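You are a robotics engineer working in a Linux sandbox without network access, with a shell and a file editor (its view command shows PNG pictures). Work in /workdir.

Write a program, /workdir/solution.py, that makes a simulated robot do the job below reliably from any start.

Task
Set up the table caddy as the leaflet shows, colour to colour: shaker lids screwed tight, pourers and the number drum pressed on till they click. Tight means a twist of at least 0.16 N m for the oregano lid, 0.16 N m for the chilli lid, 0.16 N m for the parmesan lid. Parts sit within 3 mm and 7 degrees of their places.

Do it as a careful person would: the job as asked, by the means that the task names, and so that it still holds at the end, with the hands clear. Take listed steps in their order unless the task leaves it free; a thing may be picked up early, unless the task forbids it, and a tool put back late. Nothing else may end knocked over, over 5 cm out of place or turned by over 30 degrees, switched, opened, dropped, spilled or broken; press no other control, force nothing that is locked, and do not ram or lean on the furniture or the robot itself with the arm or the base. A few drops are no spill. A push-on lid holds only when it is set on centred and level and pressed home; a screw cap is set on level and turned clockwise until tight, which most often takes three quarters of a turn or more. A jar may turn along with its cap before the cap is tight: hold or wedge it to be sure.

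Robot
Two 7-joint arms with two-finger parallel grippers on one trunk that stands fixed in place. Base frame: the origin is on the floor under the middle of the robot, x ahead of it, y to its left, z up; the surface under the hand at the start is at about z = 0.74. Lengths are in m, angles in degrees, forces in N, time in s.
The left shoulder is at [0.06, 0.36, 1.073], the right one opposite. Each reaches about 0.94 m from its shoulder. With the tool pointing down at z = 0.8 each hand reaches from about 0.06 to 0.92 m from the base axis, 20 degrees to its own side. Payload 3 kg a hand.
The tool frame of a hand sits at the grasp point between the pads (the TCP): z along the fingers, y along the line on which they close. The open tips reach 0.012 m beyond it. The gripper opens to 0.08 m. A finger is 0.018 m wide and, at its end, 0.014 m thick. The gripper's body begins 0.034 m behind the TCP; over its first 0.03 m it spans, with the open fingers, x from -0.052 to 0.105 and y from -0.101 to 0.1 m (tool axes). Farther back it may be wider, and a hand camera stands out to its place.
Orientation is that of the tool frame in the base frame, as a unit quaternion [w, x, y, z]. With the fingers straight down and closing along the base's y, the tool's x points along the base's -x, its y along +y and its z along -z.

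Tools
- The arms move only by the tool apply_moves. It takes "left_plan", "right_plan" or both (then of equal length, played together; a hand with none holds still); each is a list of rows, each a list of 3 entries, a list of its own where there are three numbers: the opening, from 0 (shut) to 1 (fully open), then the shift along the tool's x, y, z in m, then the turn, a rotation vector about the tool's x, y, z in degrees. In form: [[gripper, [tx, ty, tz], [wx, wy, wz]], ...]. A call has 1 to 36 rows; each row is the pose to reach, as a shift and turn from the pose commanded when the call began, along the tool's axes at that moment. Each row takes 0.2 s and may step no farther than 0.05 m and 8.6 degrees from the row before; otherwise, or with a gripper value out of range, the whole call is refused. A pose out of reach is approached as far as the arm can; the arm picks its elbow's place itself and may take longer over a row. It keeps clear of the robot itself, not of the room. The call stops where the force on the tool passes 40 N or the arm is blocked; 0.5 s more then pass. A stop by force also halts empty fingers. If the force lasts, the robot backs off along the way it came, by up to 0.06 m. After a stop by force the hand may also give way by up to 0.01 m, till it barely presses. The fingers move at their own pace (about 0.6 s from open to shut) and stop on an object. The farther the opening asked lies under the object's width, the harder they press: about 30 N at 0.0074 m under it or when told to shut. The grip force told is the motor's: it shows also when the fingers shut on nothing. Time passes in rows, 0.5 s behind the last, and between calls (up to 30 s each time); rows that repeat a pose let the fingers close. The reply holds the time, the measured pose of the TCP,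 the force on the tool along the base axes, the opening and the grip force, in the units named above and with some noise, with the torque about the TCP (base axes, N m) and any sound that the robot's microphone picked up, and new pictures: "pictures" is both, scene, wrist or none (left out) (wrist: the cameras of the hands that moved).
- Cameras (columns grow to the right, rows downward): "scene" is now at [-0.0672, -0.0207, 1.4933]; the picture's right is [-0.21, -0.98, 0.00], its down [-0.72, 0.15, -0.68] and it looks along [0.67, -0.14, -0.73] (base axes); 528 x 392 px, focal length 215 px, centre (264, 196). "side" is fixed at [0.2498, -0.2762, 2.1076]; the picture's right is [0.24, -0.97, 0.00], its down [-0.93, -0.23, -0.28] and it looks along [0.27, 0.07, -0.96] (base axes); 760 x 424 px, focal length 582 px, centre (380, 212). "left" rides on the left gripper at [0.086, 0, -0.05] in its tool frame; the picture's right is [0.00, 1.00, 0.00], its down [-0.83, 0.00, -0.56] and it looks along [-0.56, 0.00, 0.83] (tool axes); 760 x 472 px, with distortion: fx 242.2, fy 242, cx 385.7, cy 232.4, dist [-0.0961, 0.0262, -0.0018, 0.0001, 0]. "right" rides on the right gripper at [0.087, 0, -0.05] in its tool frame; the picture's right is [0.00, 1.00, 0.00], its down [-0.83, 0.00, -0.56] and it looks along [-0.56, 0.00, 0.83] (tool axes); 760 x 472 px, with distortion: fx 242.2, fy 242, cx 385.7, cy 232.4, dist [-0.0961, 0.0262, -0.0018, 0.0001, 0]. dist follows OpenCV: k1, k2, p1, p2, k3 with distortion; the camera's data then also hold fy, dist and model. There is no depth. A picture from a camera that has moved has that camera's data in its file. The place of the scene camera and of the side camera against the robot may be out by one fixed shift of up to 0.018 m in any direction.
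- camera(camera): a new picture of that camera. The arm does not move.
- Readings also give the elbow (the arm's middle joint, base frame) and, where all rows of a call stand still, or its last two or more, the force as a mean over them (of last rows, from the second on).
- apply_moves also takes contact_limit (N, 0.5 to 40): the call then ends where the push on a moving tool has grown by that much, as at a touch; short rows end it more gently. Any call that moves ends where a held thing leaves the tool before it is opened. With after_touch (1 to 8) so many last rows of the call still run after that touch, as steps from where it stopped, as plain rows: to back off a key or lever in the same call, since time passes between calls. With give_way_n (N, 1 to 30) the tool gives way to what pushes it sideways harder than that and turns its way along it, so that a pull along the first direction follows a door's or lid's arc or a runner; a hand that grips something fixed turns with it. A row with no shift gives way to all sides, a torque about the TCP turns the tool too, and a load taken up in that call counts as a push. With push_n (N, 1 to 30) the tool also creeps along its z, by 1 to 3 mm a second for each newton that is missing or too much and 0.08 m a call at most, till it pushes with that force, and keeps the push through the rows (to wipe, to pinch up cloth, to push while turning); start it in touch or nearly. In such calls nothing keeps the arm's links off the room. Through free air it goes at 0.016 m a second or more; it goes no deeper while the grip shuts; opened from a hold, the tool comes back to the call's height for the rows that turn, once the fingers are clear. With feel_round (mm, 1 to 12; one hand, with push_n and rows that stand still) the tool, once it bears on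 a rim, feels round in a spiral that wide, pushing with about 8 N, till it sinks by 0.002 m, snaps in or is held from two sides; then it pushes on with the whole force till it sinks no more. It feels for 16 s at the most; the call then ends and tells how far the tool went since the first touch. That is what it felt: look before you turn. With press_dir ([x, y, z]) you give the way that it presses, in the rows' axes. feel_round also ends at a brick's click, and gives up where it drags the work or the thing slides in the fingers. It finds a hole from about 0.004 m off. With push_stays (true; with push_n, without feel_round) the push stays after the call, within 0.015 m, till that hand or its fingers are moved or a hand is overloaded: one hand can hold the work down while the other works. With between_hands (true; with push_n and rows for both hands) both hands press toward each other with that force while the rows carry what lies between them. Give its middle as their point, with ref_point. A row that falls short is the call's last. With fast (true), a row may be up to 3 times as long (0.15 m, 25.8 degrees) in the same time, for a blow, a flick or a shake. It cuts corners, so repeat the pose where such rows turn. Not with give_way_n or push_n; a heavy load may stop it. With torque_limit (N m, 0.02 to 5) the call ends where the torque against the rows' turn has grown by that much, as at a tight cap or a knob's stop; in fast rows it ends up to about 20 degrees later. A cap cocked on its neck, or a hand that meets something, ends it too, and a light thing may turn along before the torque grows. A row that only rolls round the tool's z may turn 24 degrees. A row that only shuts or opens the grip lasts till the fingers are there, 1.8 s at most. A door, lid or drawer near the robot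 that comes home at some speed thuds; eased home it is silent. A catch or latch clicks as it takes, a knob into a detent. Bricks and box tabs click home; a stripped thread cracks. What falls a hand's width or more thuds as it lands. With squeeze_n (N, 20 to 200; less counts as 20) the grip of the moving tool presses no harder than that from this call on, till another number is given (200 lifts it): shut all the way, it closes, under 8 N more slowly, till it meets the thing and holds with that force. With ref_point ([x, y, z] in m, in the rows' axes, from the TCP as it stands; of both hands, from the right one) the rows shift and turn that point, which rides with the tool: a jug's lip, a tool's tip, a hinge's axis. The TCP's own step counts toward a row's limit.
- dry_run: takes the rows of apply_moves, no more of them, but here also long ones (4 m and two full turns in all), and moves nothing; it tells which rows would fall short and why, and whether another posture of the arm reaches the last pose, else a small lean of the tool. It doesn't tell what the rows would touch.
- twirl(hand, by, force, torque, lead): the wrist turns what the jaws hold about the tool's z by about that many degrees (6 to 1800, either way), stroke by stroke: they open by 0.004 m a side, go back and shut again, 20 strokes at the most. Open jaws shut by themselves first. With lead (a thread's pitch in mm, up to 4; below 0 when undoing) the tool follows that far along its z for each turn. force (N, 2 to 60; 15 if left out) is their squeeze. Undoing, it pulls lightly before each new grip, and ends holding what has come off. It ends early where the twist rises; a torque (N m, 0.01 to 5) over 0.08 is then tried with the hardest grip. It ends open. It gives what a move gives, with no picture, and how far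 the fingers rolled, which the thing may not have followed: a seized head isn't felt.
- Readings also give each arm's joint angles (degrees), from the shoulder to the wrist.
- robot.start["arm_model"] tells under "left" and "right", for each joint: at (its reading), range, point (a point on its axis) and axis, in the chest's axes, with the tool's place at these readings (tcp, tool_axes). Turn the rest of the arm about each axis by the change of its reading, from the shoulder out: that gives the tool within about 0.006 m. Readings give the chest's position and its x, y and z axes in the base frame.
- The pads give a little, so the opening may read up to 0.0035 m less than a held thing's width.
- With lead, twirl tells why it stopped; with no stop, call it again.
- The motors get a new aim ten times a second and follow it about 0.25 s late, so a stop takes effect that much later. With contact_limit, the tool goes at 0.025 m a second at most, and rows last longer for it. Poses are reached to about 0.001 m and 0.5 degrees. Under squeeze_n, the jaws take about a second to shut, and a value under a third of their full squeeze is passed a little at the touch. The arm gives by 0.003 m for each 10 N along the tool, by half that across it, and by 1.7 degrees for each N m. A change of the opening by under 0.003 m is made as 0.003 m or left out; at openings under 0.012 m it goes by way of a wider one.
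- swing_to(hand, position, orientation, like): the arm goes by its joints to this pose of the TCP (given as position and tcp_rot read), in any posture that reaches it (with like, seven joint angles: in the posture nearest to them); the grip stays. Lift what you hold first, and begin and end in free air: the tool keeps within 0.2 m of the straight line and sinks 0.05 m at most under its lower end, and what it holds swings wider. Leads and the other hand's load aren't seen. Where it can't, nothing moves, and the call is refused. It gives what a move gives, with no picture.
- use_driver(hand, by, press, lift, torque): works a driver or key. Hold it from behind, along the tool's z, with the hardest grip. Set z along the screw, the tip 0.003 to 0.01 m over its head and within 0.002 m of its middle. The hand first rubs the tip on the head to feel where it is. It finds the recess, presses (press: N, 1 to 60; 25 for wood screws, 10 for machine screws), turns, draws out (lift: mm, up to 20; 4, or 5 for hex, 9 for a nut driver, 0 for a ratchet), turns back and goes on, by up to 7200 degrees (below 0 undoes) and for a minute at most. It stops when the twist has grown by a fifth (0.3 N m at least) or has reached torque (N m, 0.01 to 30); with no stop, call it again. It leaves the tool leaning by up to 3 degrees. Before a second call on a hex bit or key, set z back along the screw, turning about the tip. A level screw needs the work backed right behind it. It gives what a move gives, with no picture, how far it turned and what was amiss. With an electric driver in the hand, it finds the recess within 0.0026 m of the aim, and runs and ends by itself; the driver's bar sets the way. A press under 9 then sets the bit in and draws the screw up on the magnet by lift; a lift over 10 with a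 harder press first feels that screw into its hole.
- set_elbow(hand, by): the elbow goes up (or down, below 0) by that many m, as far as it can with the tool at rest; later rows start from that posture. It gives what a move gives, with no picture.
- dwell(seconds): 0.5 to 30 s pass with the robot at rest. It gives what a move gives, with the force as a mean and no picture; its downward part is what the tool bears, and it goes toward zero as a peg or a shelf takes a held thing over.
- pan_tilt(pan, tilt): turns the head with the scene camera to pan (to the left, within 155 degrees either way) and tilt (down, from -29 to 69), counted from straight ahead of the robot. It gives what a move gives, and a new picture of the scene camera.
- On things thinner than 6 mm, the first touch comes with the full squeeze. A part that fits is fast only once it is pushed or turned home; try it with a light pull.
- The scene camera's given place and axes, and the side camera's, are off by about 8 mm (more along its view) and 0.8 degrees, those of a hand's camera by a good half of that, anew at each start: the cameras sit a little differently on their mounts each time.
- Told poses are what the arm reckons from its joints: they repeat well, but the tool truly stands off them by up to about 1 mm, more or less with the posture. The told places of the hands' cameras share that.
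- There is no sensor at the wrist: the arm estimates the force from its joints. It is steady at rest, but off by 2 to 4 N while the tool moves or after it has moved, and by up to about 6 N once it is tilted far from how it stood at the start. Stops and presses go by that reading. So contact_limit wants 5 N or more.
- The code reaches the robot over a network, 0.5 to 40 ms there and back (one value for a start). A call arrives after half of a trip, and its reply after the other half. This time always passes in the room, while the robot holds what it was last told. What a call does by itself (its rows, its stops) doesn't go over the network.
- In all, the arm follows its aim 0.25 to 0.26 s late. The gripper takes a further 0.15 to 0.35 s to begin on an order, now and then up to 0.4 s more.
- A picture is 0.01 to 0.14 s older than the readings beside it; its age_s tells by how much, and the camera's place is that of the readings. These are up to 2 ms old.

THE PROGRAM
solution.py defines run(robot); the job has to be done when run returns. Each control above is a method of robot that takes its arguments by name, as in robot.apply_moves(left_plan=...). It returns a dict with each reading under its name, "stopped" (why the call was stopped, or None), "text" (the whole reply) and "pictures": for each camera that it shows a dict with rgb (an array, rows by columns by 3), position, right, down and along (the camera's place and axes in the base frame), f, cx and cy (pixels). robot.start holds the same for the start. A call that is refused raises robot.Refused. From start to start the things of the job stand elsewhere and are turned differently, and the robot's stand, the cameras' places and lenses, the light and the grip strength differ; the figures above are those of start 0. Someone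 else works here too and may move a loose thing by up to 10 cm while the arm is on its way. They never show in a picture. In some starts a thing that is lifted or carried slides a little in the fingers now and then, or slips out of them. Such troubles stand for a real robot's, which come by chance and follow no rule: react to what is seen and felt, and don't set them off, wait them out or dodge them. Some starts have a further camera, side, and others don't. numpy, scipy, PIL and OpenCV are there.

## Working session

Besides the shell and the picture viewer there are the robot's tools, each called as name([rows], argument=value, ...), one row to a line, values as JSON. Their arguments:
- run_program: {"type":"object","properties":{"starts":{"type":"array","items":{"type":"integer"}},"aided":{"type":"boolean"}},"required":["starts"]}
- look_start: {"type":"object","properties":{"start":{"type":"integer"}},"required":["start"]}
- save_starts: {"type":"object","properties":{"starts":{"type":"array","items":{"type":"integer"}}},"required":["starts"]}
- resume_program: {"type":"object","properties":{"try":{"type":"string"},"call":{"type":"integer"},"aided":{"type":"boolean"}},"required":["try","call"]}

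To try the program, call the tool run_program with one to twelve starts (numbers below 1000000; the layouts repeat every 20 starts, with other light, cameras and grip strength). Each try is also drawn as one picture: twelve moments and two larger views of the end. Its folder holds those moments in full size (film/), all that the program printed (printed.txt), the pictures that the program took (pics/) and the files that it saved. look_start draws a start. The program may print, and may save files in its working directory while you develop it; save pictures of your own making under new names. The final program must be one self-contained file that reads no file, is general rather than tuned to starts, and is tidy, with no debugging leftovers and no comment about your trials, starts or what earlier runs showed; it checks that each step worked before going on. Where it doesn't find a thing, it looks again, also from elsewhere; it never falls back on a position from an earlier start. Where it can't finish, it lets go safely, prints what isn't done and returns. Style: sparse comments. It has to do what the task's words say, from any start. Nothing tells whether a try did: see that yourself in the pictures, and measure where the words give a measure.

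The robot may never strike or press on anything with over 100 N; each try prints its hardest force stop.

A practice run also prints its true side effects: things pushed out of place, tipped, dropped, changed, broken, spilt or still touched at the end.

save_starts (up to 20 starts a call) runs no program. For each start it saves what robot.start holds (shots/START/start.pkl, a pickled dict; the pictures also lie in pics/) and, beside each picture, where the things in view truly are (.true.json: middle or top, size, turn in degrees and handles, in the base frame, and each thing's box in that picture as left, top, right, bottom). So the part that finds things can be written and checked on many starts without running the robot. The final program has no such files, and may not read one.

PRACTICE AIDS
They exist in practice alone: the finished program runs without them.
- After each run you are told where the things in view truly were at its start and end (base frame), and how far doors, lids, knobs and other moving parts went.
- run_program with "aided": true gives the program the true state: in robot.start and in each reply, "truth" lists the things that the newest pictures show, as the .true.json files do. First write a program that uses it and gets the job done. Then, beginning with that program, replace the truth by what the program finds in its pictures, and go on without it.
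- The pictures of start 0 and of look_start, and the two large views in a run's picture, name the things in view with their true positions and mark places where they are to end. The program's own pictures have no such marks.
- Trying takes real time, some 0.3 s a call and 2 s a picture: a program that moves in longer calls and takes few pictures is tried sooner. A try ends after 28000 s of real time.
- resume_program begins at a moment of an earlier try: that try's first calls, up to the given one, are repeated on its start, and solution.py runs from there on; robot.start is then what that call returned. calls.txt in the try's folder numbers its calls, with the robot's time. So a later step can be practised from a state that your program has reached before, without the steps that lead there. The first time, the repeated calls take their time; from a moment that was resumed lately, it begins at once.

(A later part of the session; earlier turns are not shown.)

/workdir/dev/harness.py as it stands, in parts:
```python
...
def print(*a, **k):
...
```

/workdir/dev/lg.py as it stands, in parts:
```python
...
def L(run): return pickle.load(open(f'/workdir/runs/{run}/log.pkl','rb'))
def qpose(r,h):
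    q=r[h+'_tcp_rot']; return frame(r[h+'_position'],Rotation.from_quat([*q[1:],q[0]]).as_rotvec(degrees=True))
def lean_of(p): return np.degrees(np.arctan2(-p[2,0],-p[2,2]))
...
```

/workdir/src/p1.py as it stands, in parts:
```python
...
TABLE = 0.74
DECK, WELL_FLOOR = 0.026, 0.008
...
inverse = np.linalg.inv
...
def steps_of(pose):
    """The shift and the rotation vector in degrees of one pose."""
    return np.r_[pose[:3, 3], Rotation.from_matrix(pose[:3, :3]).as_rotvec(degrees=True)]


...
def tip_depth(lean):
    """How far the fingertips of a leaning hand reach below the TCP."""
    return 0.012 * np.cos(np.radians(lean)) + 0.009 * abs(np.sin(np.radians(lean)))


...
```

```bash
cd /workdir && sed -n 150,200p dev/harness.py; cat /tmp/ed.py; ls runs | tail -30; cat dev/sum.py; cat dev/lids.py; cat dev/lg.py | head -80
```

```text
    def init(self, robot):
        H['job'] = self
        if not RESUME: old(self, robot)
        else:
            self.__dict__.update(restore(RESUME, robot).__dict__)
            self.survey = self.make_room = lambda *a: None; self.robot = robot
    Job.__init__ = init


real_run = run


def run(robot):
    instrument(); t0 = time.process_time()
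    if RESUME: H['n'] = int(RESUME.split('_')[-1][:-4])
    try: real_run(Rec(robot))
    except Exception: traceback.print_exc(file=__import__('sys').stdout)
    finally:
        say('cpu', round(time.process_time() - t0))
        pickle.dump(dict(log=H['log'], looks=H['looks']), open('log.pkl', 'wb'))
def sub(f,a,b,n=1):
    f=f'/workdir/src/{f}.py' if '/' not in f else f
    s=open(f).read(); assert s.count(a)>=1,(f,a); assert n is None or s.count(a)==n,(f,a,s.count(a)); open(f,'w').write(s.replace(a,b))
020_start36
021_start25
021_start27
021_start29
021_start30
021_start32
021_start33
022_start29
022_start32
022_start33
023_start30
023_start34
023_start35
023_start37
023_start38
023_start39
024_start29
024_start32
025_start29
025_start33
026_start40
026_start41
026_start42
026_start43
026_start44
026_start48
026_start51
026_start56
026_start57
026_start62
import sys,glob,re
for f in sorted(x for p in sys.argv[1:] for x in glob.glob(f'/workdir/runs/{p}*/dev.txt')):
    print('##',f.split('/')[-2]); cur=''; probes={}; conf=[]
    for l in open(f):
        l=l.rstrip()
        if '=====' in l: cur=l.split('===== ')[1]
        if 'lower h=' in l: probes[cur]=probes.get(cur,0)+1
        m=re.search(r'confirm (.*) True (\d\.\d+)/(\d\.\d+) moved (\d+)',l)
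        if m and int(m[4])<6:
            if float(m[2])<.45: conf.append(m[1]+' '+m[2])
            continue
        if re.search(r'TRACEBACK|UNSEEN|PRINT|RECOVER|HUNT|hunted|confirm.*(False|moved \d\d|moved [6-9])|REFUSED|aside|drawn|cpu|heard: (?!snap)|left the tool|passed its limit|blocked|short',l) and 'is set up' not in l: print('  ',l[:200])
    print('   probes',{k:v for k,v in probes.items() if v>1},'low',conf)
exec(open('/workdir/dev/lg.py').read())
for run in sorted(os.listdir('/workdir/runs')):
    if run[:3] not in sys.argv[1:] or not os.path.exists(f'/workdir/runs/{run}/log.pkl'): continue
    groups=[]; last=-9
    for n,name,kw,r in L(run)['log']:
        if kw.get('push_n')==30 and (kw.get('left_plan') or kw.get('right_plan'))[0][0]>0:
            h='left' if 'left_plan' in kw else 'right'; p=qpose(r,h)
            if n-last>8: groups.append([])
            last=n; T={t['name']:t for t in r.get('truth',[])}
            lid=min((k for k in T if k.endswith('lid')),key=lambda k:np.linalg.norm(T[k]['centre']-p[:3,3]),default=None)
            rel=T[lid]['yaw']-T[lid[:-3]+'shaker']['yaw'] if lid and lid[:-3]+'shaker' in T else np.nan
            groups[-1].append((p[:3,3]*1e3,rel,np.linalg.norm(kw[h+'_plan'][-1][2]),lean_of(p),r['stopped'],lid,T[lid]['tilt'] if lid else 0))
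    for g in groups:
        ref=np.median([x[0] for x in g[1:4]],0); rel=-np.unwrap([x[1] for x in g],period=360); rel-=rel[0]
        print(run[4:],(g[0][5] or '')[:3],f'lean {g[0][3]:.0f} x{g[-1][2]:.0f}',' '.join(f"{r:.0f}/{g[0][0][2]-x[0][2]:.1f}/{np.linalg.norm((x[0]-ref)[:2]):.1f}"+'!'*bool(x[4])+(f't{x[6]}' if x[6]>2 else '') for r,x in list(zip(rel,g))[-6:]))
import os; os.environ['OPENBLAS_NUM_THREADS']='1'
import sys,pickle,time,json,glob
exec(''.join(open(f'/workdir/src/p{i}.py').read() for i in (1,2,3,4)))
np.set_printoptions(precision=3,suppress=True,linewidth=220)
from PIL import Image
import functools
@functools.lru_cache(4)
def L(run): return pickle.load(open(f'/workdir/runs/{run}/log.pkl','rb'))
def qpose(r,h):
    q=r[h+'_tcp_rot']; return frame(r[h+'_position'],Rotation.from_quat([*q[1:],q[0]]).as_rotvec(degrees=True))
def lean_of(p): return np.degrees(np.arctan2(-p[2,0],-p[2,2]))
def head_of(p): return np.degrees(np.arctan2(-p[0,1],p[1,1]))
def calls(run,a,b,names=()):
    for n,name,kw,r in L(run)['log']:
        if a<=n<=b:
            h=kw.get('hand') or kw.get('camera') or ('left' if 'left_plan' in kw else 'right')
            s=f'{n} {name} {h} '
            if name=='apply_moves':
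                rows=kw[h+'_plan']; s+=f"{len(rows)} rows last {rows[-1][0]:.2f} {np.array(rows[-1][1])} {np.array(rows[-1][2]).round(1)} { {k:v for k,v in kw.items() if 'plan' not in k and k!='press_dir'} }"
            if h+'_position' in r:
                p=qpose(r,h); s+=f" -> {p[:3,3]} lean {lean_of(p):.0f} head {head_of(p):.0f} w {r[h+'_gripper_width']} F {r[h+'_contact_force']} q {np.array(r[h+'_joint angles']).round()} {str(r.get('stopped') or '')[:40]}"
            for t in r.get('truth',[]):
                if any(x in t['name'] for x in names): s+=f"\n        {t['name']} {t['centre']} yaw {t['yaw']} tilt {t['tilt']}"
            print(s)
def rebuild(run,n):
    """The view of call n and the scene as it was believed to be then."""
    looks=L(run)['looks']; i=next(i for i,x in enumerate(looks) if x['n']==n); k=looks[i]
    f=sorted((x for x in glob.glob(f'/workdir/runs/{run}/pics/*.png') if '/000_' not in x),key=lambda x:int(x.split('/')[-1].split('_')[0]))[i]; assert k['side'] in f
    pic=json.load(open(f[:-3]+'json')); pic['rgb']=np.array(Image.open(f).convert('RGB'))
    cam=Camera(pic,k['hand']); cam.mount=k['mount'].copy(); cam.balance=k['balance']
    if cam.balance is not None:
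        cube=np.stack(np.meshgrid(*[np.arange(64)*4+1.5]*3,indexing='ij'),-1).reshape(-1,3); cam.palette=(255*classify(cube,cam.balance)).astype(np.uint8)
    v=View(cam,pic,k['hand'][:3,3],k['opening']); v.hand=k['hand'].copy()
    sc=Scene(); sc.table=k['table']
    for name,b in sc.bodies.items():
        b.pose=k['poses'].get(name); b.placed=name in k['placed']
    if k['load']: sc.bodies[k['load']].pose=v.hand@k['grasp']
    return v,sc,k
def draw(view,bodies,mask=True,zoom=1,box=None,edges=0):
    im=view.rgb.copy()
    if mask: im[view.clear==0]//=2
    x0,y0,x1,y1=box or (0,0,760,472)
    im=cv2.resize(im[y0:y1,x0:x1],None,fx=zoom,fy=zoom,interpolation=cv2.INTER_CUBIC)
    def dot(u,c):
        if abs(u).max()<2000: cv2.circle(im,(int(round((u[0]-x0+.5)*zoom-.5)),int(round((u[1]-y0+.5)*zoom-.5))),int(zoom>2),c,-1)
    for b in bodies:
        if b.pose is None: continue
        for piece in b.outline(carry(inverse(b.pose),view.pose[:3,3])[0]):
            for u in view.project(carry(b.pose,piece[1])): dot(u,(0,255,255))
        if edges:
            for u in trace(b,b.pose,view,edges)[1]: dot(u,(255,0,0))
    return im
def sheet(ims,name='/workdir/v/a.png',cols=2):
    ims=list(ims)
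    while len(ims)%cols: ims.append(np.zeros_like(ims[0]))
    cv2.imwrite(name,np.vstack([np.hstack(ims[i:i+cols]) for i in range(0,len(ims),cols)])[...,::-1])
if len(sys.argv)>3 and sys.argv[0].endswith('lg.py'): calls(sys.argv[1],int(sys.argv[2]),int(sys.argv[3]),sys.argv[4:])
def survey_views(run):
    looks=[k for k in L(run)['looks'] if k['phase']=='']; cams={}; views=[]
    later=L(run)['looks'][len(looks):]
    for k in looks:
        v,sc,_=rebuild(run,k['n']); h=k['side']
        if h not in cams:
            last=[x for x in L(run)['looks'] if x['side']==h][-1]; cam=cams[h]=v.camera; cam.mount=last['mount'].copy(); cam.balance=last['balance']
            cube=np.stack(np.meshgrid(*[np.arange(64)*4+1.5]*3,indexing='ij'),-1).reshape(-1,3); cam.palette=(255*classify(cube,cam.balance)).astype(np.uint8)
        v.camera=cams[h]; views.append(v)
    sc=Scene(); k=later[0]; sc.table=k['table']; sc.caddy.pose=k['poses']['table caddy']; sc.leaflet.pose=k['poses']['leaflet']
    return views,sc,looks[-1]['truth']
```

```bash
cd /workdir && grep -n "oregano lid\|chilli lid\|parmesan lid" runs/026_start41/dev.txt | grep -n "=====\|PRINT" | head -40; grep -n "stroke z\|PRINT\|>" runs/026_start41/dev.txt | sed -n 1,200p | cut -c1-260 | tail -120
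```

```text
1:150:[272 362s] ===== chilli lid
5:178:[339 470s] ===== parmesan lid
9:209:[406 570s] PRINT parmesan lid: no clear route
10:211:[406 570s] PRINT parmesan lid: no clear route
11:213:[406 570s] PRINT parmesan lid: no clear route
12:215:[406 570s] PRINT parmesan lid: no clear route
13:217:[406 570s] PRINT parmesan lid: no clear route
14:219:[406 570s] PRINT parmesan lid: no clear route
15:221:[406 570s] PRINT parmesan lid: no clear route
16:223:[406 570s] PRINT parmesan lid: no clear route
17:225:[406 570s] PRINT parmesan lid: no clear route
18:227:[406 570s] PRINT parmesan lid: no clear route
19:229:[406 570s] PRINT parmesan lid: no clear route
20:231:[406 570s] PRINT parmesan lid: no clear route
21:233:[406 570s] PRINT parmesan lid: no clear route
22:235:[406 570s] PRINT parmesan lid: no clear route
23:236:[406 570s] PRINT parmesan lid: things keep turning up elsewhere
24:237:[406 570s] ===== oregano lid
28:280:[502 716s] ===== parmesan lid
3:[34 50s]  pick oil cruet left cost 0.4 lean 20>20 head -70>-84
18:[57 98s]  pick vinegar cruet left cost 0.3 lean 20>20 head -90>-74
29:[77 117s]  pick oil pourer left cost 2.0 lean -45>45 head 141>-44
40:[95 142s]    > apply_moves heard: snap
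44:[98 145s]  pick napkin bundle right cost 0.4 lean 0>0 head 93>135
53:[116 169s]  pick vinegar pourer right cost 2.4 lean -25>65 head -83>96
77:[142 201s]    > apply_moves heard: snap
80:[145 204s]  pick napkin bundle right cost 5.7 lean -30>-30 head -45>-94
91:[165 228s]  pick number post left cost 3.2 lean -45>45 head -102>-4
104:[187 257s]  pick number drum right cost 0.5 lean 10>10 head 80>46
115:[208 286s]    > apply_moves heard: snap
118:[211 288s]  pick chilli shaker right cost 1.1 lean 30>30 head -0>-14
129:[231 311s]  pick parmesan shaker right cost 2.0 lean 30>30 head 110>36
140:[251 335s]  pick oregano shaker left cost 0.3 lean 10>10 head -30>-44
151:[272 362s]  pick chilli lid right cost 2.4 lean 25>25 head -10>-34
165:[300 398s]    stroke z 0.8466 [-2.8 -3.9 30.1] [([0.647, 0.022, 0.824], 158.0), ([0.647, 0.022, 0.786], 138.0)]
166:[304 406s]    stroke z 0.8459 [-6.3 -5.2 30.9] [([0.647, 0.022, 0.824], 79.0), ([0.647, 0.022, 0.786], 138.0)]
167:[308 415s]    stroke z 0.8451 [-5.  -3.3 30. ] [([0.647, 0.022, 0.823], -1.0), ([0.647, 0.022, 0.786], 138.0)]
168:[312 423s]    stroke z 0.8444 [-2.3 -3.2 29.1] [([0.647, 0.022, 0.822], -81.0), ([0.647, 0.022, 0.786], 138.0)]
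169:[316 431s]    stroke z 0.8438 [-6.6 -3.6 29.4] [([0.648, 0.022, 0.822], -161.0), ([0.647, 0.022, 0.786], 138.0)]
170:[320 440s]    stroke z 0.8432 [-3.6 -1.4 30.2] [([0.648, 0.022, 0.821], 120.0), ([0.648, 0.022, 0.786], 138.0)]
171:[324 448s]    stroke z 0.8426 [-2.8 -3.9 31.1] [([0.647, 0.022, 0.82], 45.0), ([0.647, 0.022, 0.786], 126.0)]
172:[328 455s]    stroke z 0.8424 [-0.9 -6.1 32.2] [([0.646, 0.023, 0.82], 12.0), ([0.646, 0.022, 0.786], 93.0)]
173:[332 462s]    stroke z 0.8427 [-0.5 -5.9 31. ] [([0.646, 0.022, 0.82], -25.0), ([0.646, 0.022, 0.786], 57.0)]
179:[339 470s]  pick parmesan lid left cost 2.0 lean 25>25 head -0>36
192:[367 504s]    stroke z 0.8459 [-3.1  2.8 28.6] [([0.643, -0.045, 0.824], 87.0), ([0.643, -0.045, 0.786], 101.0)]
193:[371 512s]    stroke z 0.8454 [-2.   4.1 28.7] [([0.643, -0.045, 0.824], 7.0), ([0.643, -0.045, 0.786], 100.0)]
194:[374 515s]    > apply_moves left hand out of reach, approached as far as the arm can: row 1 (row 1: joint 7 at its end (1 is at the shoulder); short by 0.0 m and 8.0 degrees)
195:[375 518s]    stroke z 0.8457 [-3.7  2.5 30.5] [([0.643, -0.045, 0.823], -6.0), ([0.643, -0.045, 0.786], 100.0)]
196:[379 528s]    stroke z 0.8448 [-1.8  3.5 28.2] [([0.643, -0.045, 0.823], -85.0), ([0.643, -0.045, 0.786], 99.0)]
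197:[383 536s]    stroke z 0.8438 [-1.1  2.3 27.4] [([0.643, -0.046, 0.822], -165.0), ([0.643, -0.045, 0.786], 99.0)]
198:[386 540s]    > apply_moves left hand out of reach, approached as far as the arm can: row 1 (row 1: joint 7 at its end (1 is at the shoulder); short by 0.0 m and 8.0 degrees)
199:[387 542s]    stroke z 0.8441 [-1.5  1.6 30.8] [([0.644, -0.045, 0.822], -178.0), ([0.643, -0.045, 0.786], 98.0)]
200:[390 546s]    > apply_moves left hand out of reach, approached as far as the arm can: row 1 (row 1: joint 6, 7 at its end (1 is at the shoulder); short by 0.002 m and 11.0 degrees)
201:[391 549s]    stroke z 0.844 [-4.2  3.  30.9] [([0.644, -0.046, 0.822], 171.0), ([0.644, -0.046, 0.786], 98.0)]
202:[394 552s]    > apply_moves left hand out of reach, approached as far as the arm can: row 1 (row 1: joint 7 at its end (1 is at the shoulder); short by 0.001 m and 12.0 degrees)
203:[395 555s]    stroke z 0.8436 [ 1.8  3.  31.3] [([0.643, -0.046, 0.822], 160.0), ([0.643, -0.046, 0.786], 98.0)]
204:[398 558s]    > apply_moves left hand out of reach, approached as far as the arm can: row 1 (row 1: joint 7 at its end (1 is at the shoulder); short by 0.001 m and 11.0 degrees)
205:[399 561s]    stroke z 0.8439 [-2.1  1.8 30.8] [([0.644, -0.046, 0.822], 148.0), ([0.644, -0.046, 0.786], 97.0)]
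206:[402 564s]    > apply_moves left hand out of reach, approached as far as the arm can: row 1 (row 1: joint 7 at its end (1 is at the shoulder); short by 0.001 m and 11.0 degrees)
207:[403 567s]    stroke z 0.8439 [-2.   1.3 28.5] [([0.644, -0.046, 0.822], 136.0), ([0.644, -0.046, 0.786], 97.0)]
209:[406 570s] PRINT parmesan lid: no clear route
211:[406 570s] PRINT parmesan lid: no clear route
213:[406 570s] PRINT parmesan lid: no clear route
215:[406 570s] PRINT parmesan lid: no clear route
217:[406 570s] PRINT parmesan lid: no clear route
219:[406 570s] PRINT parmesan lid: no clear route
221:[406 570s] PRINT parmesan lid: no clear route
223:[406 570s] PRINT parmesan lid: no clear route
225:[406 570s] PRINT parmesan lid: no clear route
227:[406 570s] PRINT parmesan lid: no clear route
229:[406 570s] PRINT parmesan lid: no clear route
231:[406 570s] PRINT parmesan lid: no clear route
233:[406 570s] PRINT parmesan lid: no clear route
235:[406 570s] PRINT parmesan lid: no clear route
236:[406 570s] PRINT parmesan lid: things keep turning up elsewhere
238:[406 570s]  pick oregano lid left cost 0.5 lean 10>10 head -70>-44
252:[432 605s]    stroke z 0.8459 [-5.   0.4 30.7] [([0.653, 0.085, 0.824], -168.0), ([0.653, 0.085, 0.786], 99.0)]
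253:[436 614s]    stroke z 0.8453 [-2.4  1.3 31. ] [([0.653, 0.085, 0.824], 112.0), ([0.653, 0.085, 0.786], 98.0)]
254:[440 622s]    stroke z 0.8444 [-0.6  3.4 28.9] [([0.653, 0.084, 0.823], 33.0), ([0.654, 0.085, 0.786], 97.0)]
255:[444 630s]    stroke z 0.8438 [-1.   3.9 28.8] [([0.654, 0.084, 0.822], -47.0), ([0.654, 0.085, 0.786], 97.0)]
256:[448 639s]    stroke z 0.8432 [-0.2  2.7 29.6] [([0.654, 0.084, 0.822], -127.0), ([0.654, 0.084, 0.786], 96.0)]
257:[452 647s]    stroke z 0.8425 [-0.5  3.1 30.3] [([0.654, 0.084, 0.821], 153.0), ([0.654, 0.084, 0.786], 96.0)]
258:[456 655s]    stroke z 0.8421 [ 1.5 -1.3 30.8] [([0.653, 0.084, 0.82], 85.0), ([0.654, 0.084, 0.786], 93.0)]
259:[460 662s]    stroke z 0.8417 [-4.5 -2.4 31.2] [([0.654, 0.086, 0.82], 62.0), ([0.654, 0.086, 0.786], 71.0)]
260:[464 669s]    stroke z 0.8416 [-6.  -0.3 31.7] [([0.654, 0.086, 0.82], 36.0), ([0.654, 0.086, 0.786], 44.0)]
261:[468 676s]    stroke z 0.8416 [-5.7  0.  31.1] [([0.655, 0.086, 0.82], 5.0), ([0.654, 0.086, 0.786], 13.0)]
268:[475 686s]  pick toothpick dispenser right cost 0.4 lean 10>10 head 20>46
285:[513 734s] PRINT The caddy is set up.
```

```bash
cd /workdir && python3 dev/lg.py 026_start41 360 407 | cut -c1-300; python3 - <<'E'
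import pickle,numpy as np
s=pickle.load(open('/workdir/shots/0/start.pkl','rb'))
for h in ('left','right'): print(h, s['arm_model'][h]['range'])
E
```

```text
360 camera left 
361 apply_moves left 2 rows last 0.62 [-0.028  0.    -0.06 ] [-0.  0.  0.] {} -> [ 0.64  -0.044  0.924] lean 25 head 36 w 0.0503 F [2.0, 0.2, -0.6] q [ 44.  34.  -6.  94. -28.  48.  93.] 
362 swing_to left  -> [ 0.641 -0.044  0.937] lean 38 head 40 w 0.0503 F [1.4, 1.2, 1.0] q [ 48.  35.  -7.  92. -42.  56. 108.] 
363 apply_moves left 1 rows last 0.36 [0. 0. 0.] [-0. -0.  0.] {} -> [ 0.641 -0.044  0.937] lean 38 head 40 w 0.0293 F [1.4, 1.3, 0.8] q [ 48.  35.  -7.  92. -42.  56. 108.] 
364 camera left 
365 apply_moves left 2 rows last 0.36 [ 0.047 -0.001  0.062] [ 0. -0.  0.] {} -> [ 0.642 -0.044  0.86 ] lean 38 head 40 w 0.0293 F [1.7, 0.4, 1.5] q [ 48.  43.  -8.  91. -44.  50. 113.] 
366 apply_moves left 4 rows last 0.36 [ 0.006 -0.     0.007] [ 0. -0. -0.] {'fast': True} -> [ 0.642 -0.044  0.851] lean 38 head 40 w 0.0293 F [0.8, 0.9, 0.4] q [ 48.  44.  -8.  91. -44.  50. 113.] 
367 apply_moves left 17 rows last 0.36 [ 0.  0. -0.] [49.3  0.  63. ] {'push_n': 30} -> [ 0.641 -0.044  0.846] lean 39 head -40 w 0.0303 F [-3.1, 2.8, 28.6] q [ 33.  44.  -9.  97. -89. -14.  81.] 
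368 apply_moves left 4 rows last 0.36 [-0.008 -0.001 -0.011] [-0.3 -1.4  0.4] {} -> [ 0.64  -0.044  0.846] lean 39 head -40 w 0.0294 F [1.0, 0.3, 4.4] q [ 22.  44.   3.  97. -96.  -8.  83.] 
369 apply_moves left 2 rows last 0.36 [-0.009  0.    -0.011] [0. 0. 0.] {} -> [ 0.641 -0.044  0.857] lean 39 head -40 w 0.0293 F [0.6, 0.0, -0.9] q [ 21.  42.   5. 101. -86.  -7.  72.] 
370 apply_moves left 7 rows last 0.36 [0.004 0.    0.005] [-49.9   1.4 -62.6] {'fast': True} -> [ 0.642 -0.045  0.852] lean 38 head 40 w 0.0293 F [0.5, -0.3, 1.4] q [ 46.  44.  -5.  91. -47.  51. 114.] 
371 apply_moves left 17 rows last 0.36 [ 0.  0. -0.] [49.3  0.  63. ] {'push_n': 30} -> [ 0.641 -0.044  0.845] lean 39 head -40 w 0.03 F [-2.0, 4.1, 28.7] q [ 34.  45. -11.  96. -91. -15.  85.] 
372 apply_moves left 4 rows last 0.36 [-0.008 -0.    -0.011] [-0.2 -1.2 -0.1] {} -> [ 0.641 -0.044  0.846] lean 39 head -40 w 0.0293 F [0.1, 0.7, 2.4] q [  32.   45.   -9.   94. -100.  -14.   93.] 
373 apply_moves left 2 rows last 0.36 [-0.009  0.    -0.011] [ 0. -0. -0.] {} -> [ 0.64  -0.044  0.857] lean 39 head -40 w 0.0293 F [1.1, 0.0, -0.8] q [  42.   46.  -21.   92. -100.  -20.   99.] 
374 apply_moves left 7 rows last 0.36 [0.003 0.001 0.006] [-49.6   0.9 -62.6] {'fast': True} -> [ 0.64  -0.044  0.858] lean 39 head -27 w 0.0293 F [0.9, -0.6, 0.5] q [ 65.  55. -50.  92. -90. -27. 119.] 
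375 apply_moves left 11 rows last 0.36 [0.004 0.001 0.007] [7.9 1.  9.7] {'push_n': 30} -> [ 0.642 -0.043  0.846] lean 39 head -40 w 0.0293 F [-3.7, 2.5, 30.5] q [ 59.  56. -46.  92. -80. -34.  97.] 
376 apply_moves left 4 rows last 0.36 [-0.009  0.001 -0.012] [ 0.1 -1.  -0.1] {} -> [ 0.642 -0.043  0.846] lean 39 head -40 w 0.0293 F [-0.9, -0.3, 4.4] q [ 53.  52. -36.  93. -85. -28.  95.] 
377 apply_moves left 2 rows last 0.36 [-0.009 -0.    -0.011] [-0. -0. -0.] {} -> [ 0.643 -0.043  0.859] lean 39 head -40 w 0.0293 F [2.3, -1.6, -0.8] q [ 50.  49. -33.  92. -92. -26.  99.] 
378 apply_moves left 7 rows last 0.36 [ 0.005 -0.002  0.006] [-49.8   0.6 -62.6] {'fast': True} -> [ 0.642 -0.045  0.851] lean 38 head 40 w 0.0293 F [1.5, 0.6, 1.7] q [ 53.  44. -14.  92. -40.  47. 111.] 
379 apply_moves left 17 rows last 0.36 [ 0.  0. -0.] [49.3  0.  63. ] {'push_n': 30} -> [ 0.642 -0.044  0.845] lean 39 head -40 w 0.0306 F [-1.8, 3.5, 28.2] q [ 29.  44.  -4.  99. -83. -12.  74.] 
380 apply_moves left 4 rows last 0.36 [-0.008  0.    -0.011] [-0.  -1.2 -0.2] {} -> [ 0.642 -0.044  0.845] lean 39 head -40 w 0.0296 F [1.3, 0.1, 4.2] q [ 35.  44. -12.  99. -83. -16.  77.] 
381 apply_moves left 2 rows last 0.36 [-0.009 -0.    -0.011] [0. 0. 0.] {} -> [ 0.642 -0.044  0.857] lean 39 head -40 w 0.0293 F [0.2, -0.6, -0.3] q [ 23.  42.   2. 101. -82.  -8.  69.] 
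382 apply_moves left 7 rows last 0.36 [ 0.004 -0.     0.004] [-49.8   1.1 -62.3] {'fast': True} -> [ 0.642 -0.045  0.851] lean 38 head 40 w 0.0293 F [2.3, 0.8, 1.2] q [ 46.  44.  -6.  91. -46.  50. 114.] 
383 apply_moves left 17 rows last 0.36 [ 0.  0. -0.] [49.3  0.  63. ] {'push_n': 30} -> [ 0.643 -0.044  0.844] lean 39 head -40 w 0.0302 F [-1.1, 2.3, 27.4] q [ 39.  47. -18.  93. -96. -19.  94.] 
384 apply_moves left 4 rows last 0.36 [-0.009  0.    -0.01 ] [ 0.3 -0.9 -0. ] {} -> [ 0.643 -0.044  0.844] lean 39 head -40 w 0.0296 F [-0.7, 1.3, 4.6] q [ 38.  46. -16.  94. -94. -18.  91.] 
385 apply_moves left 2 rows last 0.36 [-0.009 -0.    -0.011] [ 0.  0. -0.] {} -> [ 0.642 -0.044  0.855] lean 39 head -40 w 0.0293 F [1.0, -1.8, -0.9] q [ 42.  47. -22.  91. -99. -21. 100.] 
386 apply_moves left 7 rows last 0.36 [ 0.003 -0.     0.003] [-49.9   0.6 -62.5] {'fast': True} -> [ 0.642 -0.045  0.856] lean 39 head -28 w 0.0293 F [2.0, -0.9, -0.1] q [ 64.  54. -48.  92. -90. -27. 118.] 
387 apply_moves left 10 rows last 0.36 [0.004 0.    0.004] [ 7.   1.  10.1] {'push_n': 30} -> [ 0.642 -0.044  0.844] lean 39 head -40 w 0.0295 F [-1.5, 1.6, 30.8] q [ 59.  56. -45.  92. -81. -34.  97.] 
388 apply_moves left 4 rows last 0.36 [-0.009  0.    -0.011] [ 0.1 -0.8  0. ] {} -> [ 0.642 -0.044  0.844] lean 39 head -40 w 0.0294 F [0.5, -0.7, 3.5] q [ 53.  52. -37.  93. -85. -28.  95.] 
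389 apply_moves left 2 rows last 0.36 [-0.009 -0.    -0.011] [-0. -0.  0.] {} -> [ 0.643 -0.044  0.856] lean 39 head -40 w 0.0293 F [1.8, -1.0, 0.0] q [ 51.  50. -34.  91. -92. -27.  99.] 
390 apply_moves left 5 rows last 0.36 [ 0.004 -0.001  0.004] [-27.7   0.6 -35.5] {'fast': True} -> [ 0.641 -0.043  0.857] lean 39 head -28 w 0.0293 F [1.3, -1.0, -0.5] q [ 69.  59. -56.  92. -85. -32. 118.] 
391 apply_moves left 10 rows last 0.36 [ 0.003 -0.     0.005] [7.4 1.  9.2] {'push_n': 30} -> [ 0.642 -0.043  0.844] lean 39 head -40 w 0.0293 F [-4.2, 3.0, 30.9] q [ 59.  57. -46.  92. -81. -34.  98.] 
392 apply_moves left 4 rows last 0.36 [-0.009  0.001 -0.012] [-0.1 -0.7 -0.2] {} -> [ 0.643 -0.043  0.844] lean 39 head -40 w 0.0293 F [-1.4, 1.0, 3.7] q [ 53.  52. -36.  92. -86. -29.  96.] 
393 apply_moves left 2 rows last 0.36 [-0.009 -0.    -0.011] [0. 0. 0.] {} -> [ 0.643 -0.043  0.857] lean 38 head -40 w 0.0293 F [0.6, -0.3, -0.3] q [ 51.  50. -34.  91. -92. -27. 100.] 
394 apply_moves left 5 rows last 0.36 [ 0.004 -0.002  0.005] [-27.8   0.3 -35.1] {'fast': True} -> [ 0.643 -0.043  0.858] lean 38 head -29 w 0.0293 F [1.4, -0.4, 0.2] q [ 64.  55. -49.  91. -92. -28. 119.] 
395 apply_moves left 11 rows last 0.36 [ 0.005 -0.002  0.005] [6.8 0.5 8.6] {'push_n': 30} -> [ 0.643 -0.043  0.844] lean 39 head -40 w 0.0293 F [1.8, 3.0, 31.3] q [ 59.  57. -45.  92. -80. -34.  97.] 
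396 apply_moves left 4 rows last 0.36 [-0.01   0.002 -0.011] [ 0.1 -0.9 -0.6] {} -> [ 0.643 -0.043  0.844] lean 39 head -40 w 0.0293 F [0.8, 0.0, 4.7] q [ 53.  52. -36.  93. -83. -28.  93.] 
397 apply_moves left 2 rows last 0.36 [-0.009 -0.    -0.011] [ 0.  0. -0.] {} -> [ 0.643 -0.044  0.857] lean 39 head -40 w 0.0293 F [0.1, -0.2, -1.2] q [ 50.  49. -33.  92. -90. -27.  97.] 
398 apply_moves left 5 rows last 0.36 [ 0.005 -0.001  0.005] [-28.    0.7 -34.6] {'fast': True} -> [ 0.642 -0.045  0.859] lean 39 head -28 w 0.0293 F [1.1, -0.3, -0.4] q [ 63.  54. -48.  91. -92. -27. 120.] 
399 apply_moves left 11 rows last 0.36 [0.005 0.    0.006] [6.9 0.9 9.7] {'push_n': 30} -> [ 0.642 -0.045  0.844] lean 39 head -40 w 0.0294 F [-2.1, 1.8, 30.8] q [ 58.  56. -44.  92. -80. -33.  95.] 
400 apply_moves left 4 rows last 0.36 [-0.01  -0.    -0.011] [-0. -1. -0.] {} -> [ 0.642 -0.045  0.844] lean 39 head -40 w 0.0294 F [0.4, 0.4, 5.8] q [ 53.  52. -36.  93. -84. -28.  93.] 
401 apply_moves left 2 rows last 0.36 [-0.009  0.    -0.011] [-0. -0. -0.] {} -> [ 0.643 -0.045  0.856] lean 39 head -40 w 0.0293 F [1.7, -0.3, 0.2] q [ 51.  49. -33.  93. -89. -26.  96.] 
402 apply_moves left 5 rows last 0.36 [ 0.004 -0.     0.003] [-27.9   1.1 -35.2] {'fast': True} -> [ 0.642 -0.045  0.857] lean 39 head -28 w 0.0293 F [1.4, 0.0, -0.1] q [ 65.  55. -50.  92. -90. -28. 118.] 
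403 apply_moves left 11 rows last 0.36 [0.004 0.001 0.005] [7.4 1.  9.2] {'push_n': 30} -> [ 0.643 -0.045  0.844] lean 38 head -40 w 0.0293 F [-2.0, 1.3, 28.5] q [ 59.  57. -46.  91. -82. -34.  99.] 
404 apply_moves left 4 rows last 0.36 [-0.009  0.    -0.01 ] [ 0.  -0.4 -0.1] {} -> [ 0.643 -0.045  0.844] lean 38 head -40 w 0.0293 F [-1.7, 1.0, 6.8] q [ 53.  52. -36.  91. -88. -29.  98.] 
405 apply_moves left 2 rows last 0.36 [-0.009 -0.    -0.011] [-0. -0.  0.] {} -> [ 0.643 -0.045  0.856] lean 38 head -40 w 0.0293 F [1.2, 0.0, -0.9] q [ 51.  50. -34.  90. -94. -27. 102.] 
406 apply_moves left 2 rows last 0.36 [-0.019  0.    -0.024] [-0.  0.  0.] {} -> [ 0.643 -0.045  0.886] lean 38 head -40 w 0.0293 F [0.5, 0.8, -1.0] q [  54.   49.  -38.   88. -100.  -30.  111.] 
407 swing_to left  -> [ 0.435 -0.118  0.863] lean 10 head -70 w 0.0293 F [1.8, -0.2, 0.0] q [ 51.  24.   1. 122.   6.  24. -24.] 
left [[-164.0, 164.0], [-99.0, 99.0], [-164.0, 164.0], [6.0, 174.0], [-164.0, 164.0], [-33.0, 179.0], [-209.0, 119.0]]
right [[-164.0, 164.0], [-99.0, 99.0], [-164.0, 164.0], [6.0, 174.0], [-164.0, 164.0], [-33.0, 179.0], [-209.0, 119.0]]
```

```bash
cd /workdir && cat > dev/depths.py <<'E'
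exec(open('/workdir/dev/lg.py').read())
rows=[]
for run in sorted(os.listdir('/workdir/runs')):
    if run[:3] not in sys.argv[1:] or not os.path.exists(f'/workdir/runs/{run}/log.pkl'): continue
    groups=[]; last=-9; log=L(run)['log']
    for i,(n,name,kw,r) in enumerate(log):
        if kw.get('push_n')==30 and (kw.get('left_plan') or kw.get('right_plan'))[0][0]>0:
            h='left' if 'left_plan' in kw else 'right'; p=qpose(r,h); b=qpose(log[i-1][3],h)
            if n-last>8: groups.append([])
            last=n
            groups[-1].append((np.linalg.norm(steps_of(inverse(b)@p)[3:]),p[2,3],lean_of(b),r[h+'_joint angles'],log[i-1][3][h+'_joint angles']))
    for g in groups:
        t=np.cumsum([x[0] for x in g]); z=np.array([x[1] for x in g]); lean=g[0][2]
        top=TABLE+WELL_FLOOR+0.069+0.016+tip_depth(lean)
        d=(top-z)*1e3
        res=d-np.minimum(t,540)/120
        q6=[x[3][5] for x in g]+[x[4][5] for x in g]; q7=[x[3][6] for x in g]+[x[4][6] for x in g]
        print(run,f'lean {lean:3.0f} x{g[0][0]:3.0f} n{len(g):2d} T {t[-1]:.0f} max {d.max():.1f} last {d[-1]:.1f} res first {res[0]:.1f} early {np.median(res[t<400]):.1f} late {np.median(res[t>540]) if t[-1]>540 else np.nan:.1f} q6 {min(q6):.0f} q7 {min(q7):.0f}..{max(q7):.0f}')
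E
python3 dev/depths.py 021 023 026
```

```text
021_start25 lean  30 x 65 n11 T 654 max 4.9 last 4.6 res first 0.2 early 0.4 late 0.3 q6 -2 q7 47..107
021_start25 lean -40 x 80 n 9 T 648 max 4.8 last 4.7 res first 0.3 early 0.4 late 0.3 q6 -2 q7 -68..-57
021_start25 lean -40 x 85 n 9 T 644 max 5.0 last 5.0 res first 0.4 early 0.3 late 0.5 q6 0 q7 -58..-42
021_start27 lean  30 x 70 n10 T 625 max 4.5 last 4.3 res first -0.3 early -0.0 late -0.2 q6 1 q7 29..104
021_start27 lean  30 x 70 n10 T 625 max 4.6 last 4.5 res first 0.0 early 0.0 late 0.0 q6 -6 q7 -61..34
021_start27 lean -40 x 90 n 8 T 630 max 4.9 last 4.7 res first 0.2 early 0.2 late 0.1 q6 -6 q7 -97..-53
021_start29 lean  38 x 80 n 9 T 648 max 4.5 last 4.5 res first -0.2 early -0.1 late -0.0 q6 2 q7 -125..-75
021_start29 lean  30 x 69 n10 T 647 max 4.6 last 4.5 res first 0.0 early -0.0 late -0.0 q6 -2 q7 -105..-24
021_start29 lean  10 x 65 n11 T 651 max 4.9 last 4.7 res first 0.1 early 0.2 late 0.2 q6 50 q7 -130..-66
021_start30 lean -40 x 85 n 9 T 644 max 4.2 last 4.1 res first -0.4 early -0.5 late -0.4 q6 -7 q7 -113..-63
021_start30 lean  30 x 70 n10 T 648 max 4.2 last 4.1 res first -0.4 early -0.4 late -0.4 q6 -4 q7 -6..76
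021_start30 lean  30 x 80 n 9 T 649 max 4.5 last 4.4 res first -0.3 early -0.1 late -0.0 q6 -7 q7 -62..33
021_start32 lean  30 x 70 n10 T 624 max 4.9 last 4.8 res first 0.0 early 0.1 late 0.3 q6 -6 q7 21..98
021_start32 lean -40 x 60 n11 T 627 max 4.2 last 3.3 res first -0.5 early -0.3 late -0.8 q6 12 q7 -48..-36
021_start32 lean -40 x 90 n 8 T 628 max 5.1 last 4.8 res first 0.1 early 0.4 late 0.1 q6 9 q7 -72..-41
021_start33 lean  30 x 75 n10 T 658 max 4.9 last 4.8 res first 0.2 early 0.3 late 0.3 q6 -4 q7 -97..-9
021_start33 lean  30 x 70 n10 T 623 max 4.5 last 4.5 res first 0.0 early 0.1 late -0.0 q6 -11 q7 -55..17
021_start33 lean  38 x 90 n 8 T 627 max 5.3 last 5.1 res first 0.7 early 0.7 late 0.6 q6 4 q7 -132..-83
023_start30 lean -40 x 80 n10 T 694 max 4.2 last 4.0 res first -0.6 early -0.6 late -0.4 q6 -7 q7 -112..-65
023_start30 lean  30 x 70 n10 T 647 max 4.4 last 4.1 res first -0.5 early -0.5 late -0.3 q6 -3 q7 -2..77
023_start30 lean  30 x 85 n 9 T 644 max 4.4 last 4.4 res first -0.0 early -0.2 late -0.1 q6 -6 q7 -62..45
023_start34 lean  30 x 65 n11 T 653 max 4.5 last 4.5 res first -0.1 early 0.0 late -0.1 q6 -1 q7 55..109
023_start34 lean -40 x 85 n 9 T 642 max 4.9 last 3.0 res first 0.2 early 0.2 late -0.1 q6 -2 q7 -73..-56
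023_start34 lean -40 x 90 n 8 T 629 max 4.4 last 4.1 res first -0.2 early -0.1 late -0.3 q6 10 q7 -47..-32
023_start35 lean -40 x 65 n11 T 653 max 4.8 last 4.5 res first 0.3 early 0.2 late -0.0 q6 12 q7 -55..-46
023_start35 lean -40 x 80 n 9 T 648 max 4.6 last 4.6 res first 0.3 early 0.0 late 0.1 q6 8 q7 -65..-49
023_start35 lean -40 x 80 n10 T 658 max 4.7 last 4.6 res first 0.1 early 0.1 late 0.2 q6 3 q7 -56..-38
023_start37 lean  30 x 70 n11 T 668 max 4.8 last 4.6 res first 0.0 early 0.1 late 0.1 q6 -9 q7 3..86
023_start37 lean -40 x 65 n11 T 653 max 4.6 last 3.7 res first -0.1 early -0.1 late -0.0 q6 13 q7 -53..-46
023_start37 lean -40 x 90 n 8 T 628 max 4.9 last 4.7 res first 0.2 early 0.2 late -0.0 q6 3 q7 -63..-42
023_start38 lean  38 x 75 n10 T 657 max 4.8 last 4.7 res first 0.1 early 0.1 late 0.3 q6 62 q7 -182..-125
023_start38 lean  38 x 80 n10 T 692 max 5.0 last 4.8 res first 0.1 early -0.0 late 0.2 q6 70 q7 -190..-123
023_start38 lean  38 x 90 n 9 T 672 max 5.0 last 4.8 res first 0.0 early 0.1 late 0.3 q6 43 q7 -175..-120
023_start39 lean  38 x 75 n10 T 646 max 4.7 last 4.0 res first 0.3 early 0.3 late -0.4 q6 5 q7 -157..-126
023_start39 lean  38 x 75 n10 T 657 max 4.5 last 3.4 res first 0.2 early 0.1 late -0.1 q6 2 q7 -140..-107
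023_start39 lean -40 x 90 n 8 T 628 max 4.8 last 4.4 res first -0.1 early -0.0 late 0.1 q6 48 q7 -50..-9
026_start40 lean -40 x 80 n 9 T 648 max 4.4 last 4.2 res first -0.2 early -0.1 late -0.1 q6 -8 q7 -74..-54
026_start40 lean  30 x 75 n10 T 658 max 4.3 last 2.4 res first -0.3 early -0.3 late -1.0 q6 8 q7 45..109
026_start40 lean -40 x 90 n 8 T 630 max 4.6 last 4.6 res first -0.1 early 0.0 late -0.0 q6 10 q7 -50..-36
026_start41 lean  38 x 80 n 9 T 648 max 5.6 last 5.3 res first 0.7 early 0.9 late 0.9 q6 -12 q7 -7..82
026_start41 lean  38 x 80 n10 T 390 max 4.4 last 4.1 res first 1.4 early 1.1 late nan q6 -34 q7 74..120
026_start41 lean  20 x 80 n10 T 693 max 5.7 last 5.7 res first 0.8 early 0.8 late 1.2 q6 12 q7 -42..60
026_start42 lean  30 x 70 n11 T 692 max 4.8 last 4.8 res first 0.1 early -0.2 late 0.1 q6 74 q7 -192..-131
026_start42 lean  30 x 70 n10 T 648 max 4.8 last 4.2 res first -0.3 early 0.1 late -0.0 q6 45 q7 -156..-109
026_start42 lean  30 x 80 n10 T 694 max 5.0 last 4.9 res first 0.3 early -0.0 late 0.4 q6 61 q7 -186..-119
026_start43 lean  30 x 70 n11 T 694 max 4.8 last 4.5 res first -0.1 early 0.1 late 0.1 q6 0 q7 -2..78
026_start43 lean  30 x 65 n11 T 655 max 4.6 last 4.4 res first -0.1 early -0.0 late -0.1 q6 -2 q7 -62..41
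026_start43 lean  30 x 85 n 9 T 644 max 4.0 last 3.8 res first -0.7 early -0.6 late -0.6 q6 -7 q7 -31..89
026_start44 lean  30 x 70 n10 T 648 max 4.6 last 4.6 res first -0.3 early -0.3 late -0.0 q6 63 q7 -179..-120
026_start44 lean  30 x 65 n11 T 651 max 4.2 last 3.5 res first -0.6 early -0.7 late -0.6 q6 61 q7 -169..-122
026_start44 lean -30 x 85 n 9 T 643 max 4.7 last 4.4 res first -0.1 early -0.1 late -0.0 q6 48 q7 7..62
026_start48 lean -40 x 55 n12 T 638 max 5.3 last 5.2 res first 0.5 early 0.7 late 0.7 q6 9 q7 -52..-33
026_start48 lean -40 x 65 n11 T 647 max 5.2 last 3.8 res first 0.5 early 0.6 late 0.1 q6 11 q7 -57..-47
026_start48 lean -40 x 90 n 8 T 628 max 4.7 last 4.7 res first 0.0 early 0.1 late 0.2 q6 6 q7 -54..-39
026_start51 lean  20 x 65 n12 T 699 max 4.7 last 4.7 res first 0.2 early -0.1 late 0.1 q6 53 q7 -158..-96
026_start51 lean  20 x 65 n13 T 742 max 4.9 last 4.6 res first 0.0 early -0.0 late 0.1 q6 73 q7 -191..-133
026_start51 lean  30 x 85 n 9 T 644 max 4.8 last 4.8 res first -0.0 early -0.0 late 0.3 q6 31 q7 -154..-90
026_start56 lean  20 x 40 n18 T 717 max 4.7 last 4.6 res first 0.0 early -0.2 late 0.1 q6 60 q7 -144..-104
026_start56 lean -40 x 70 n10 T 649 max 4.7 last 4.0 res first -0.0 early -0.0 late -0.0 q6 30 q7 36..63
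026_start57 lean  30 x 70 n10 T 648 max 4.7 last 4.6 res first -0.2 early 0.1 late 0.1 q6 -9 q7 1..86
026_start57 lean -40 x 60 n11 T 629 max 4.9 last 4.8 res first 0.1 early 0.2 late 0.3 q6 12 q7 -52..-48
026_start57 lean -40 x 90 n 8 T 629 max 4.7 last 4.6 res first -0.3 early 0.1 late 0.1 q6 3 q7 -63..-42
026_start62 lean  30 x 70 n11 T 693 max 4.3 last 4.1 res first -0.6 early -0.8 late -0.3 q6 74 q7 -193..-131
026_start62 lean  30 x 70 n10 T 647 max 4.6 last 4.4 res first -0.5 early -0.2 late -0.1 q6 46 q7 -156..-108
026_start62 lean  30 x 80 n10 T 693 max 4.5 last 4.5 res first -0.6 early -0.5 late -0.1 q6 61 q7 -186..-120
```

```bash
cd /workdir && cat dev/mock.py | head -80; ls runs/026_start41/*.pkl | tr '\n' ' '; grep -n "no clear" -B6 runs/026_start56/dev.txt | cut -c1-220 | head -60
```

```text
exec(open('/workdir/dev/tp.py').read()); exec(open('/workdir/src/p4.py').read())
class Mock:
    class Refused(Exception): pass
    def __init__(s,st):
        s.start=st; s.t=0; s.calls=0; s.pics=0; s.a={h:Arm(Fake(st),h) for h in('left','right')}; s.worst=(1,None); s.job=None
    def reply(s,stop=None,text=''):
        s.calls+=1; r={'stopped':stop,'text':text,'time_s':s.t}
        for h,a in s.a.items():
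            x,y,z,w=Rotation.from_matrix(a.pose[:3,:3]).as_quat()
            r.update({h+'_position':a.pose[:3,3].tolist(),h+'_tcp_rot':[w,x,y,z],h+'_joint angles':np.degrees(a.joints),h+'_gripper_width':a.width,h+'_contact_force':[0,0,0]})
        return r
    def apply_moves(s,left_plan=None,right_plan=None,**o):
        h='left' if left_plan else 'right'; a=s.a[h]; rows=left_plan or right_plan; p0=a.pose; prev=np.eye(4); assert len(rows)<=36; k=3 if o.get('fast') else 1; text='heard: click' if 'push_n' in o else ''
        me=next(x for x in s.job.arms if x.side==h)
        for g,t,w in rows:
            assert 0<=g<=1
            f=frame(t,w); d=steps_of(inverse(prev)@f); assert np.linalg.norm(d[:3])<=.05*k and np.linalg.norm(d[3:])<=8.6*k,d; prev=f
            a.pose=p0@f; q,ok=a.chain.solve(a.pose[None],a.joints[None]); a.joints=q[0]; s.t+=max(.2,np.linalg.norm(d[:3])/.025*('contact_limit' in o))
            if not ok[0]: print('  unreachable row',s.cur.name,np.degrees(q[0]).round())
            w=max(g*.08,s.cur.width if g==0 else 0)
            if abs(w-a.width)>.001: s.t+=.8
            a.width=w
            if s.cur:
                gap=s.job.planner.gaps(carry(a.pose[None],hand_points(a.width)),[s.cur,me.load])
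                for b,v in gap.items():
                    if v[0]<s.worst[0] and b.name!=s.cur.base: s.worst=(float(v[0].round(4)),s.cur.name,b.name)
        s.t+=.5
        if 'push_n' in o and rows[-1][0]>0:
            ang=np.linalg.norm(rows[-1][2])
            s.cur.turn=getattr(s.cur,'turn',0)+ang; a.pose[2,3]-=.003+min(s.cur.turn,540)/360*.003
        return s.reply(text=text)
    def swing_to(s,hand,position,orientation,like):
        a=s.a[hand]; w,x,y,z=orientation; a.pose=frame(position,Rotation.from_quat([x,y,z,w]).as_rotvec(degrees=True)); a.joints=np.radians(like); s.t+=2; return s.reply()
    def camera(s,camera): s.pics+=1; return {'pictures':s.start['pictures']}
Scene.shows=lambda *a: True
Scene.calibrate=lambda *a: None
def align(body,pose,views,sigma,**k): return Fit(pose.copy(),100,100,1)
class View:
    def hide(s,b): pass
    def __init__(s,camera,picture,position,opening): s.hand=M.a['left' if picture is M.start['pictures']['left'] else 'right'].pose.copy(); s.pose=s.hand@camera.mount
Scene.mask=lambda *a: None; Scene.confirm=lambda *a: True; Scene.confirm_around=lambda *a: None
def survey(j):
    arms,B,top=world(S); j.scene.table=top
    for k,b in j.scene.bodies.items(): b.pose=B[k].pose
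    j.arms[1].swing(j.arms[1].rest)
Job.survey=survey
def lower(j,arm,target,past=0): arm.move(target); return 0
Job.lower=lower
oldc=Job.make_room
def make_room(j,c):
    M.cur=j.scene.caddy; M.cur.width=RIM_WIDTH; before=M.cur.pose.copy(); oldc(j,c)
    if not np.allclose(before,M.cur.pose): print('  caddy moved',steps_of(M.cur.pose)-steps_of(before))
Job.make_room=make_room
old=Job.pick
def pick(j,p,pl): M.cur=p; M.picks+=1; old(j,p,pl)
Job.pick=pick
if __name__=='__main__':
  for S in map(int,sys.argv[1:]):
    M=Mock(pickle.load(open(f'/workdir/shots/{S}/start.pkl','rb'))); M.cur=None; M.picks=0; t0=time.time()
    j=M.job=Job(M); j.run(); j.finish(); print(S,'missing',[n for n in ORDER if n not in j.done],f'{M.t:.0f}s calls {M.calls} pics {M.pics} picks {M.picks} worst',M.worst,f'cpu {time.time()-t0:.0f}',flush=True)
runs/026_start41/log.pkl runs/026_start41/state_116.pkl runs/026_start41/state_145.pkl runs/026_start41/state_165.pkl runs/026_start41/state_187.pkl runs/026_start41/state_211.pkl runs/026_start41/state_231.pkl runs/026_start41/state_251.pkl runs/026_start41/state_272.pkl runs/026_start41/state_339.pkl runs/026_start41/state_34.pkl runs/026_start41/state_406.pkl runs/026_start41/state_475.pkl runs/026_start41/state_502.pkl runs/026_start41/state_57.pkl runs/026_start41/state_77.pkl runs/026_start41/state_98.pkl 540-[733 841s]    load 0.79/58 [-0.7  0.2  0.6 -0.  -0.   0. ] [ 216.2 -255.9  199.6] tilt 0.3/0 (old)
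541-[733 841s]    caddy 0.95/111 moved [ 0.1 -0.4 -0.1] [ 0.8 -0.5  0.4] tilt 0.0/0 (old)
542-[735 842s]    load 0.76/58 [-0.4  0.1  0.5 -0.  -0.1  0. ] [ 216.3 -255.1   95.7] tilt 0.2/0 (old)
543-[735 842s]    caddy 0.93/203 moved [0.3 0.1 0. ] [ 1.1 -0.4  0.5] tilt 0.0/0 (old)
544-[735 842s]    shaker 0.00/87 moved [0. 0. 0.] [ 0.9 -0.1  0.5] tilt 0.0/0 (old)
545-[737 845s]   lower h=-0.6 stop dev [-0.3  0. ] F [-0.5  0.6  0.9] true off x 333.9 y 14.2 z 0.748 tilt 0
546:[740 847s] PRINT parmesan lid: no clear route
```

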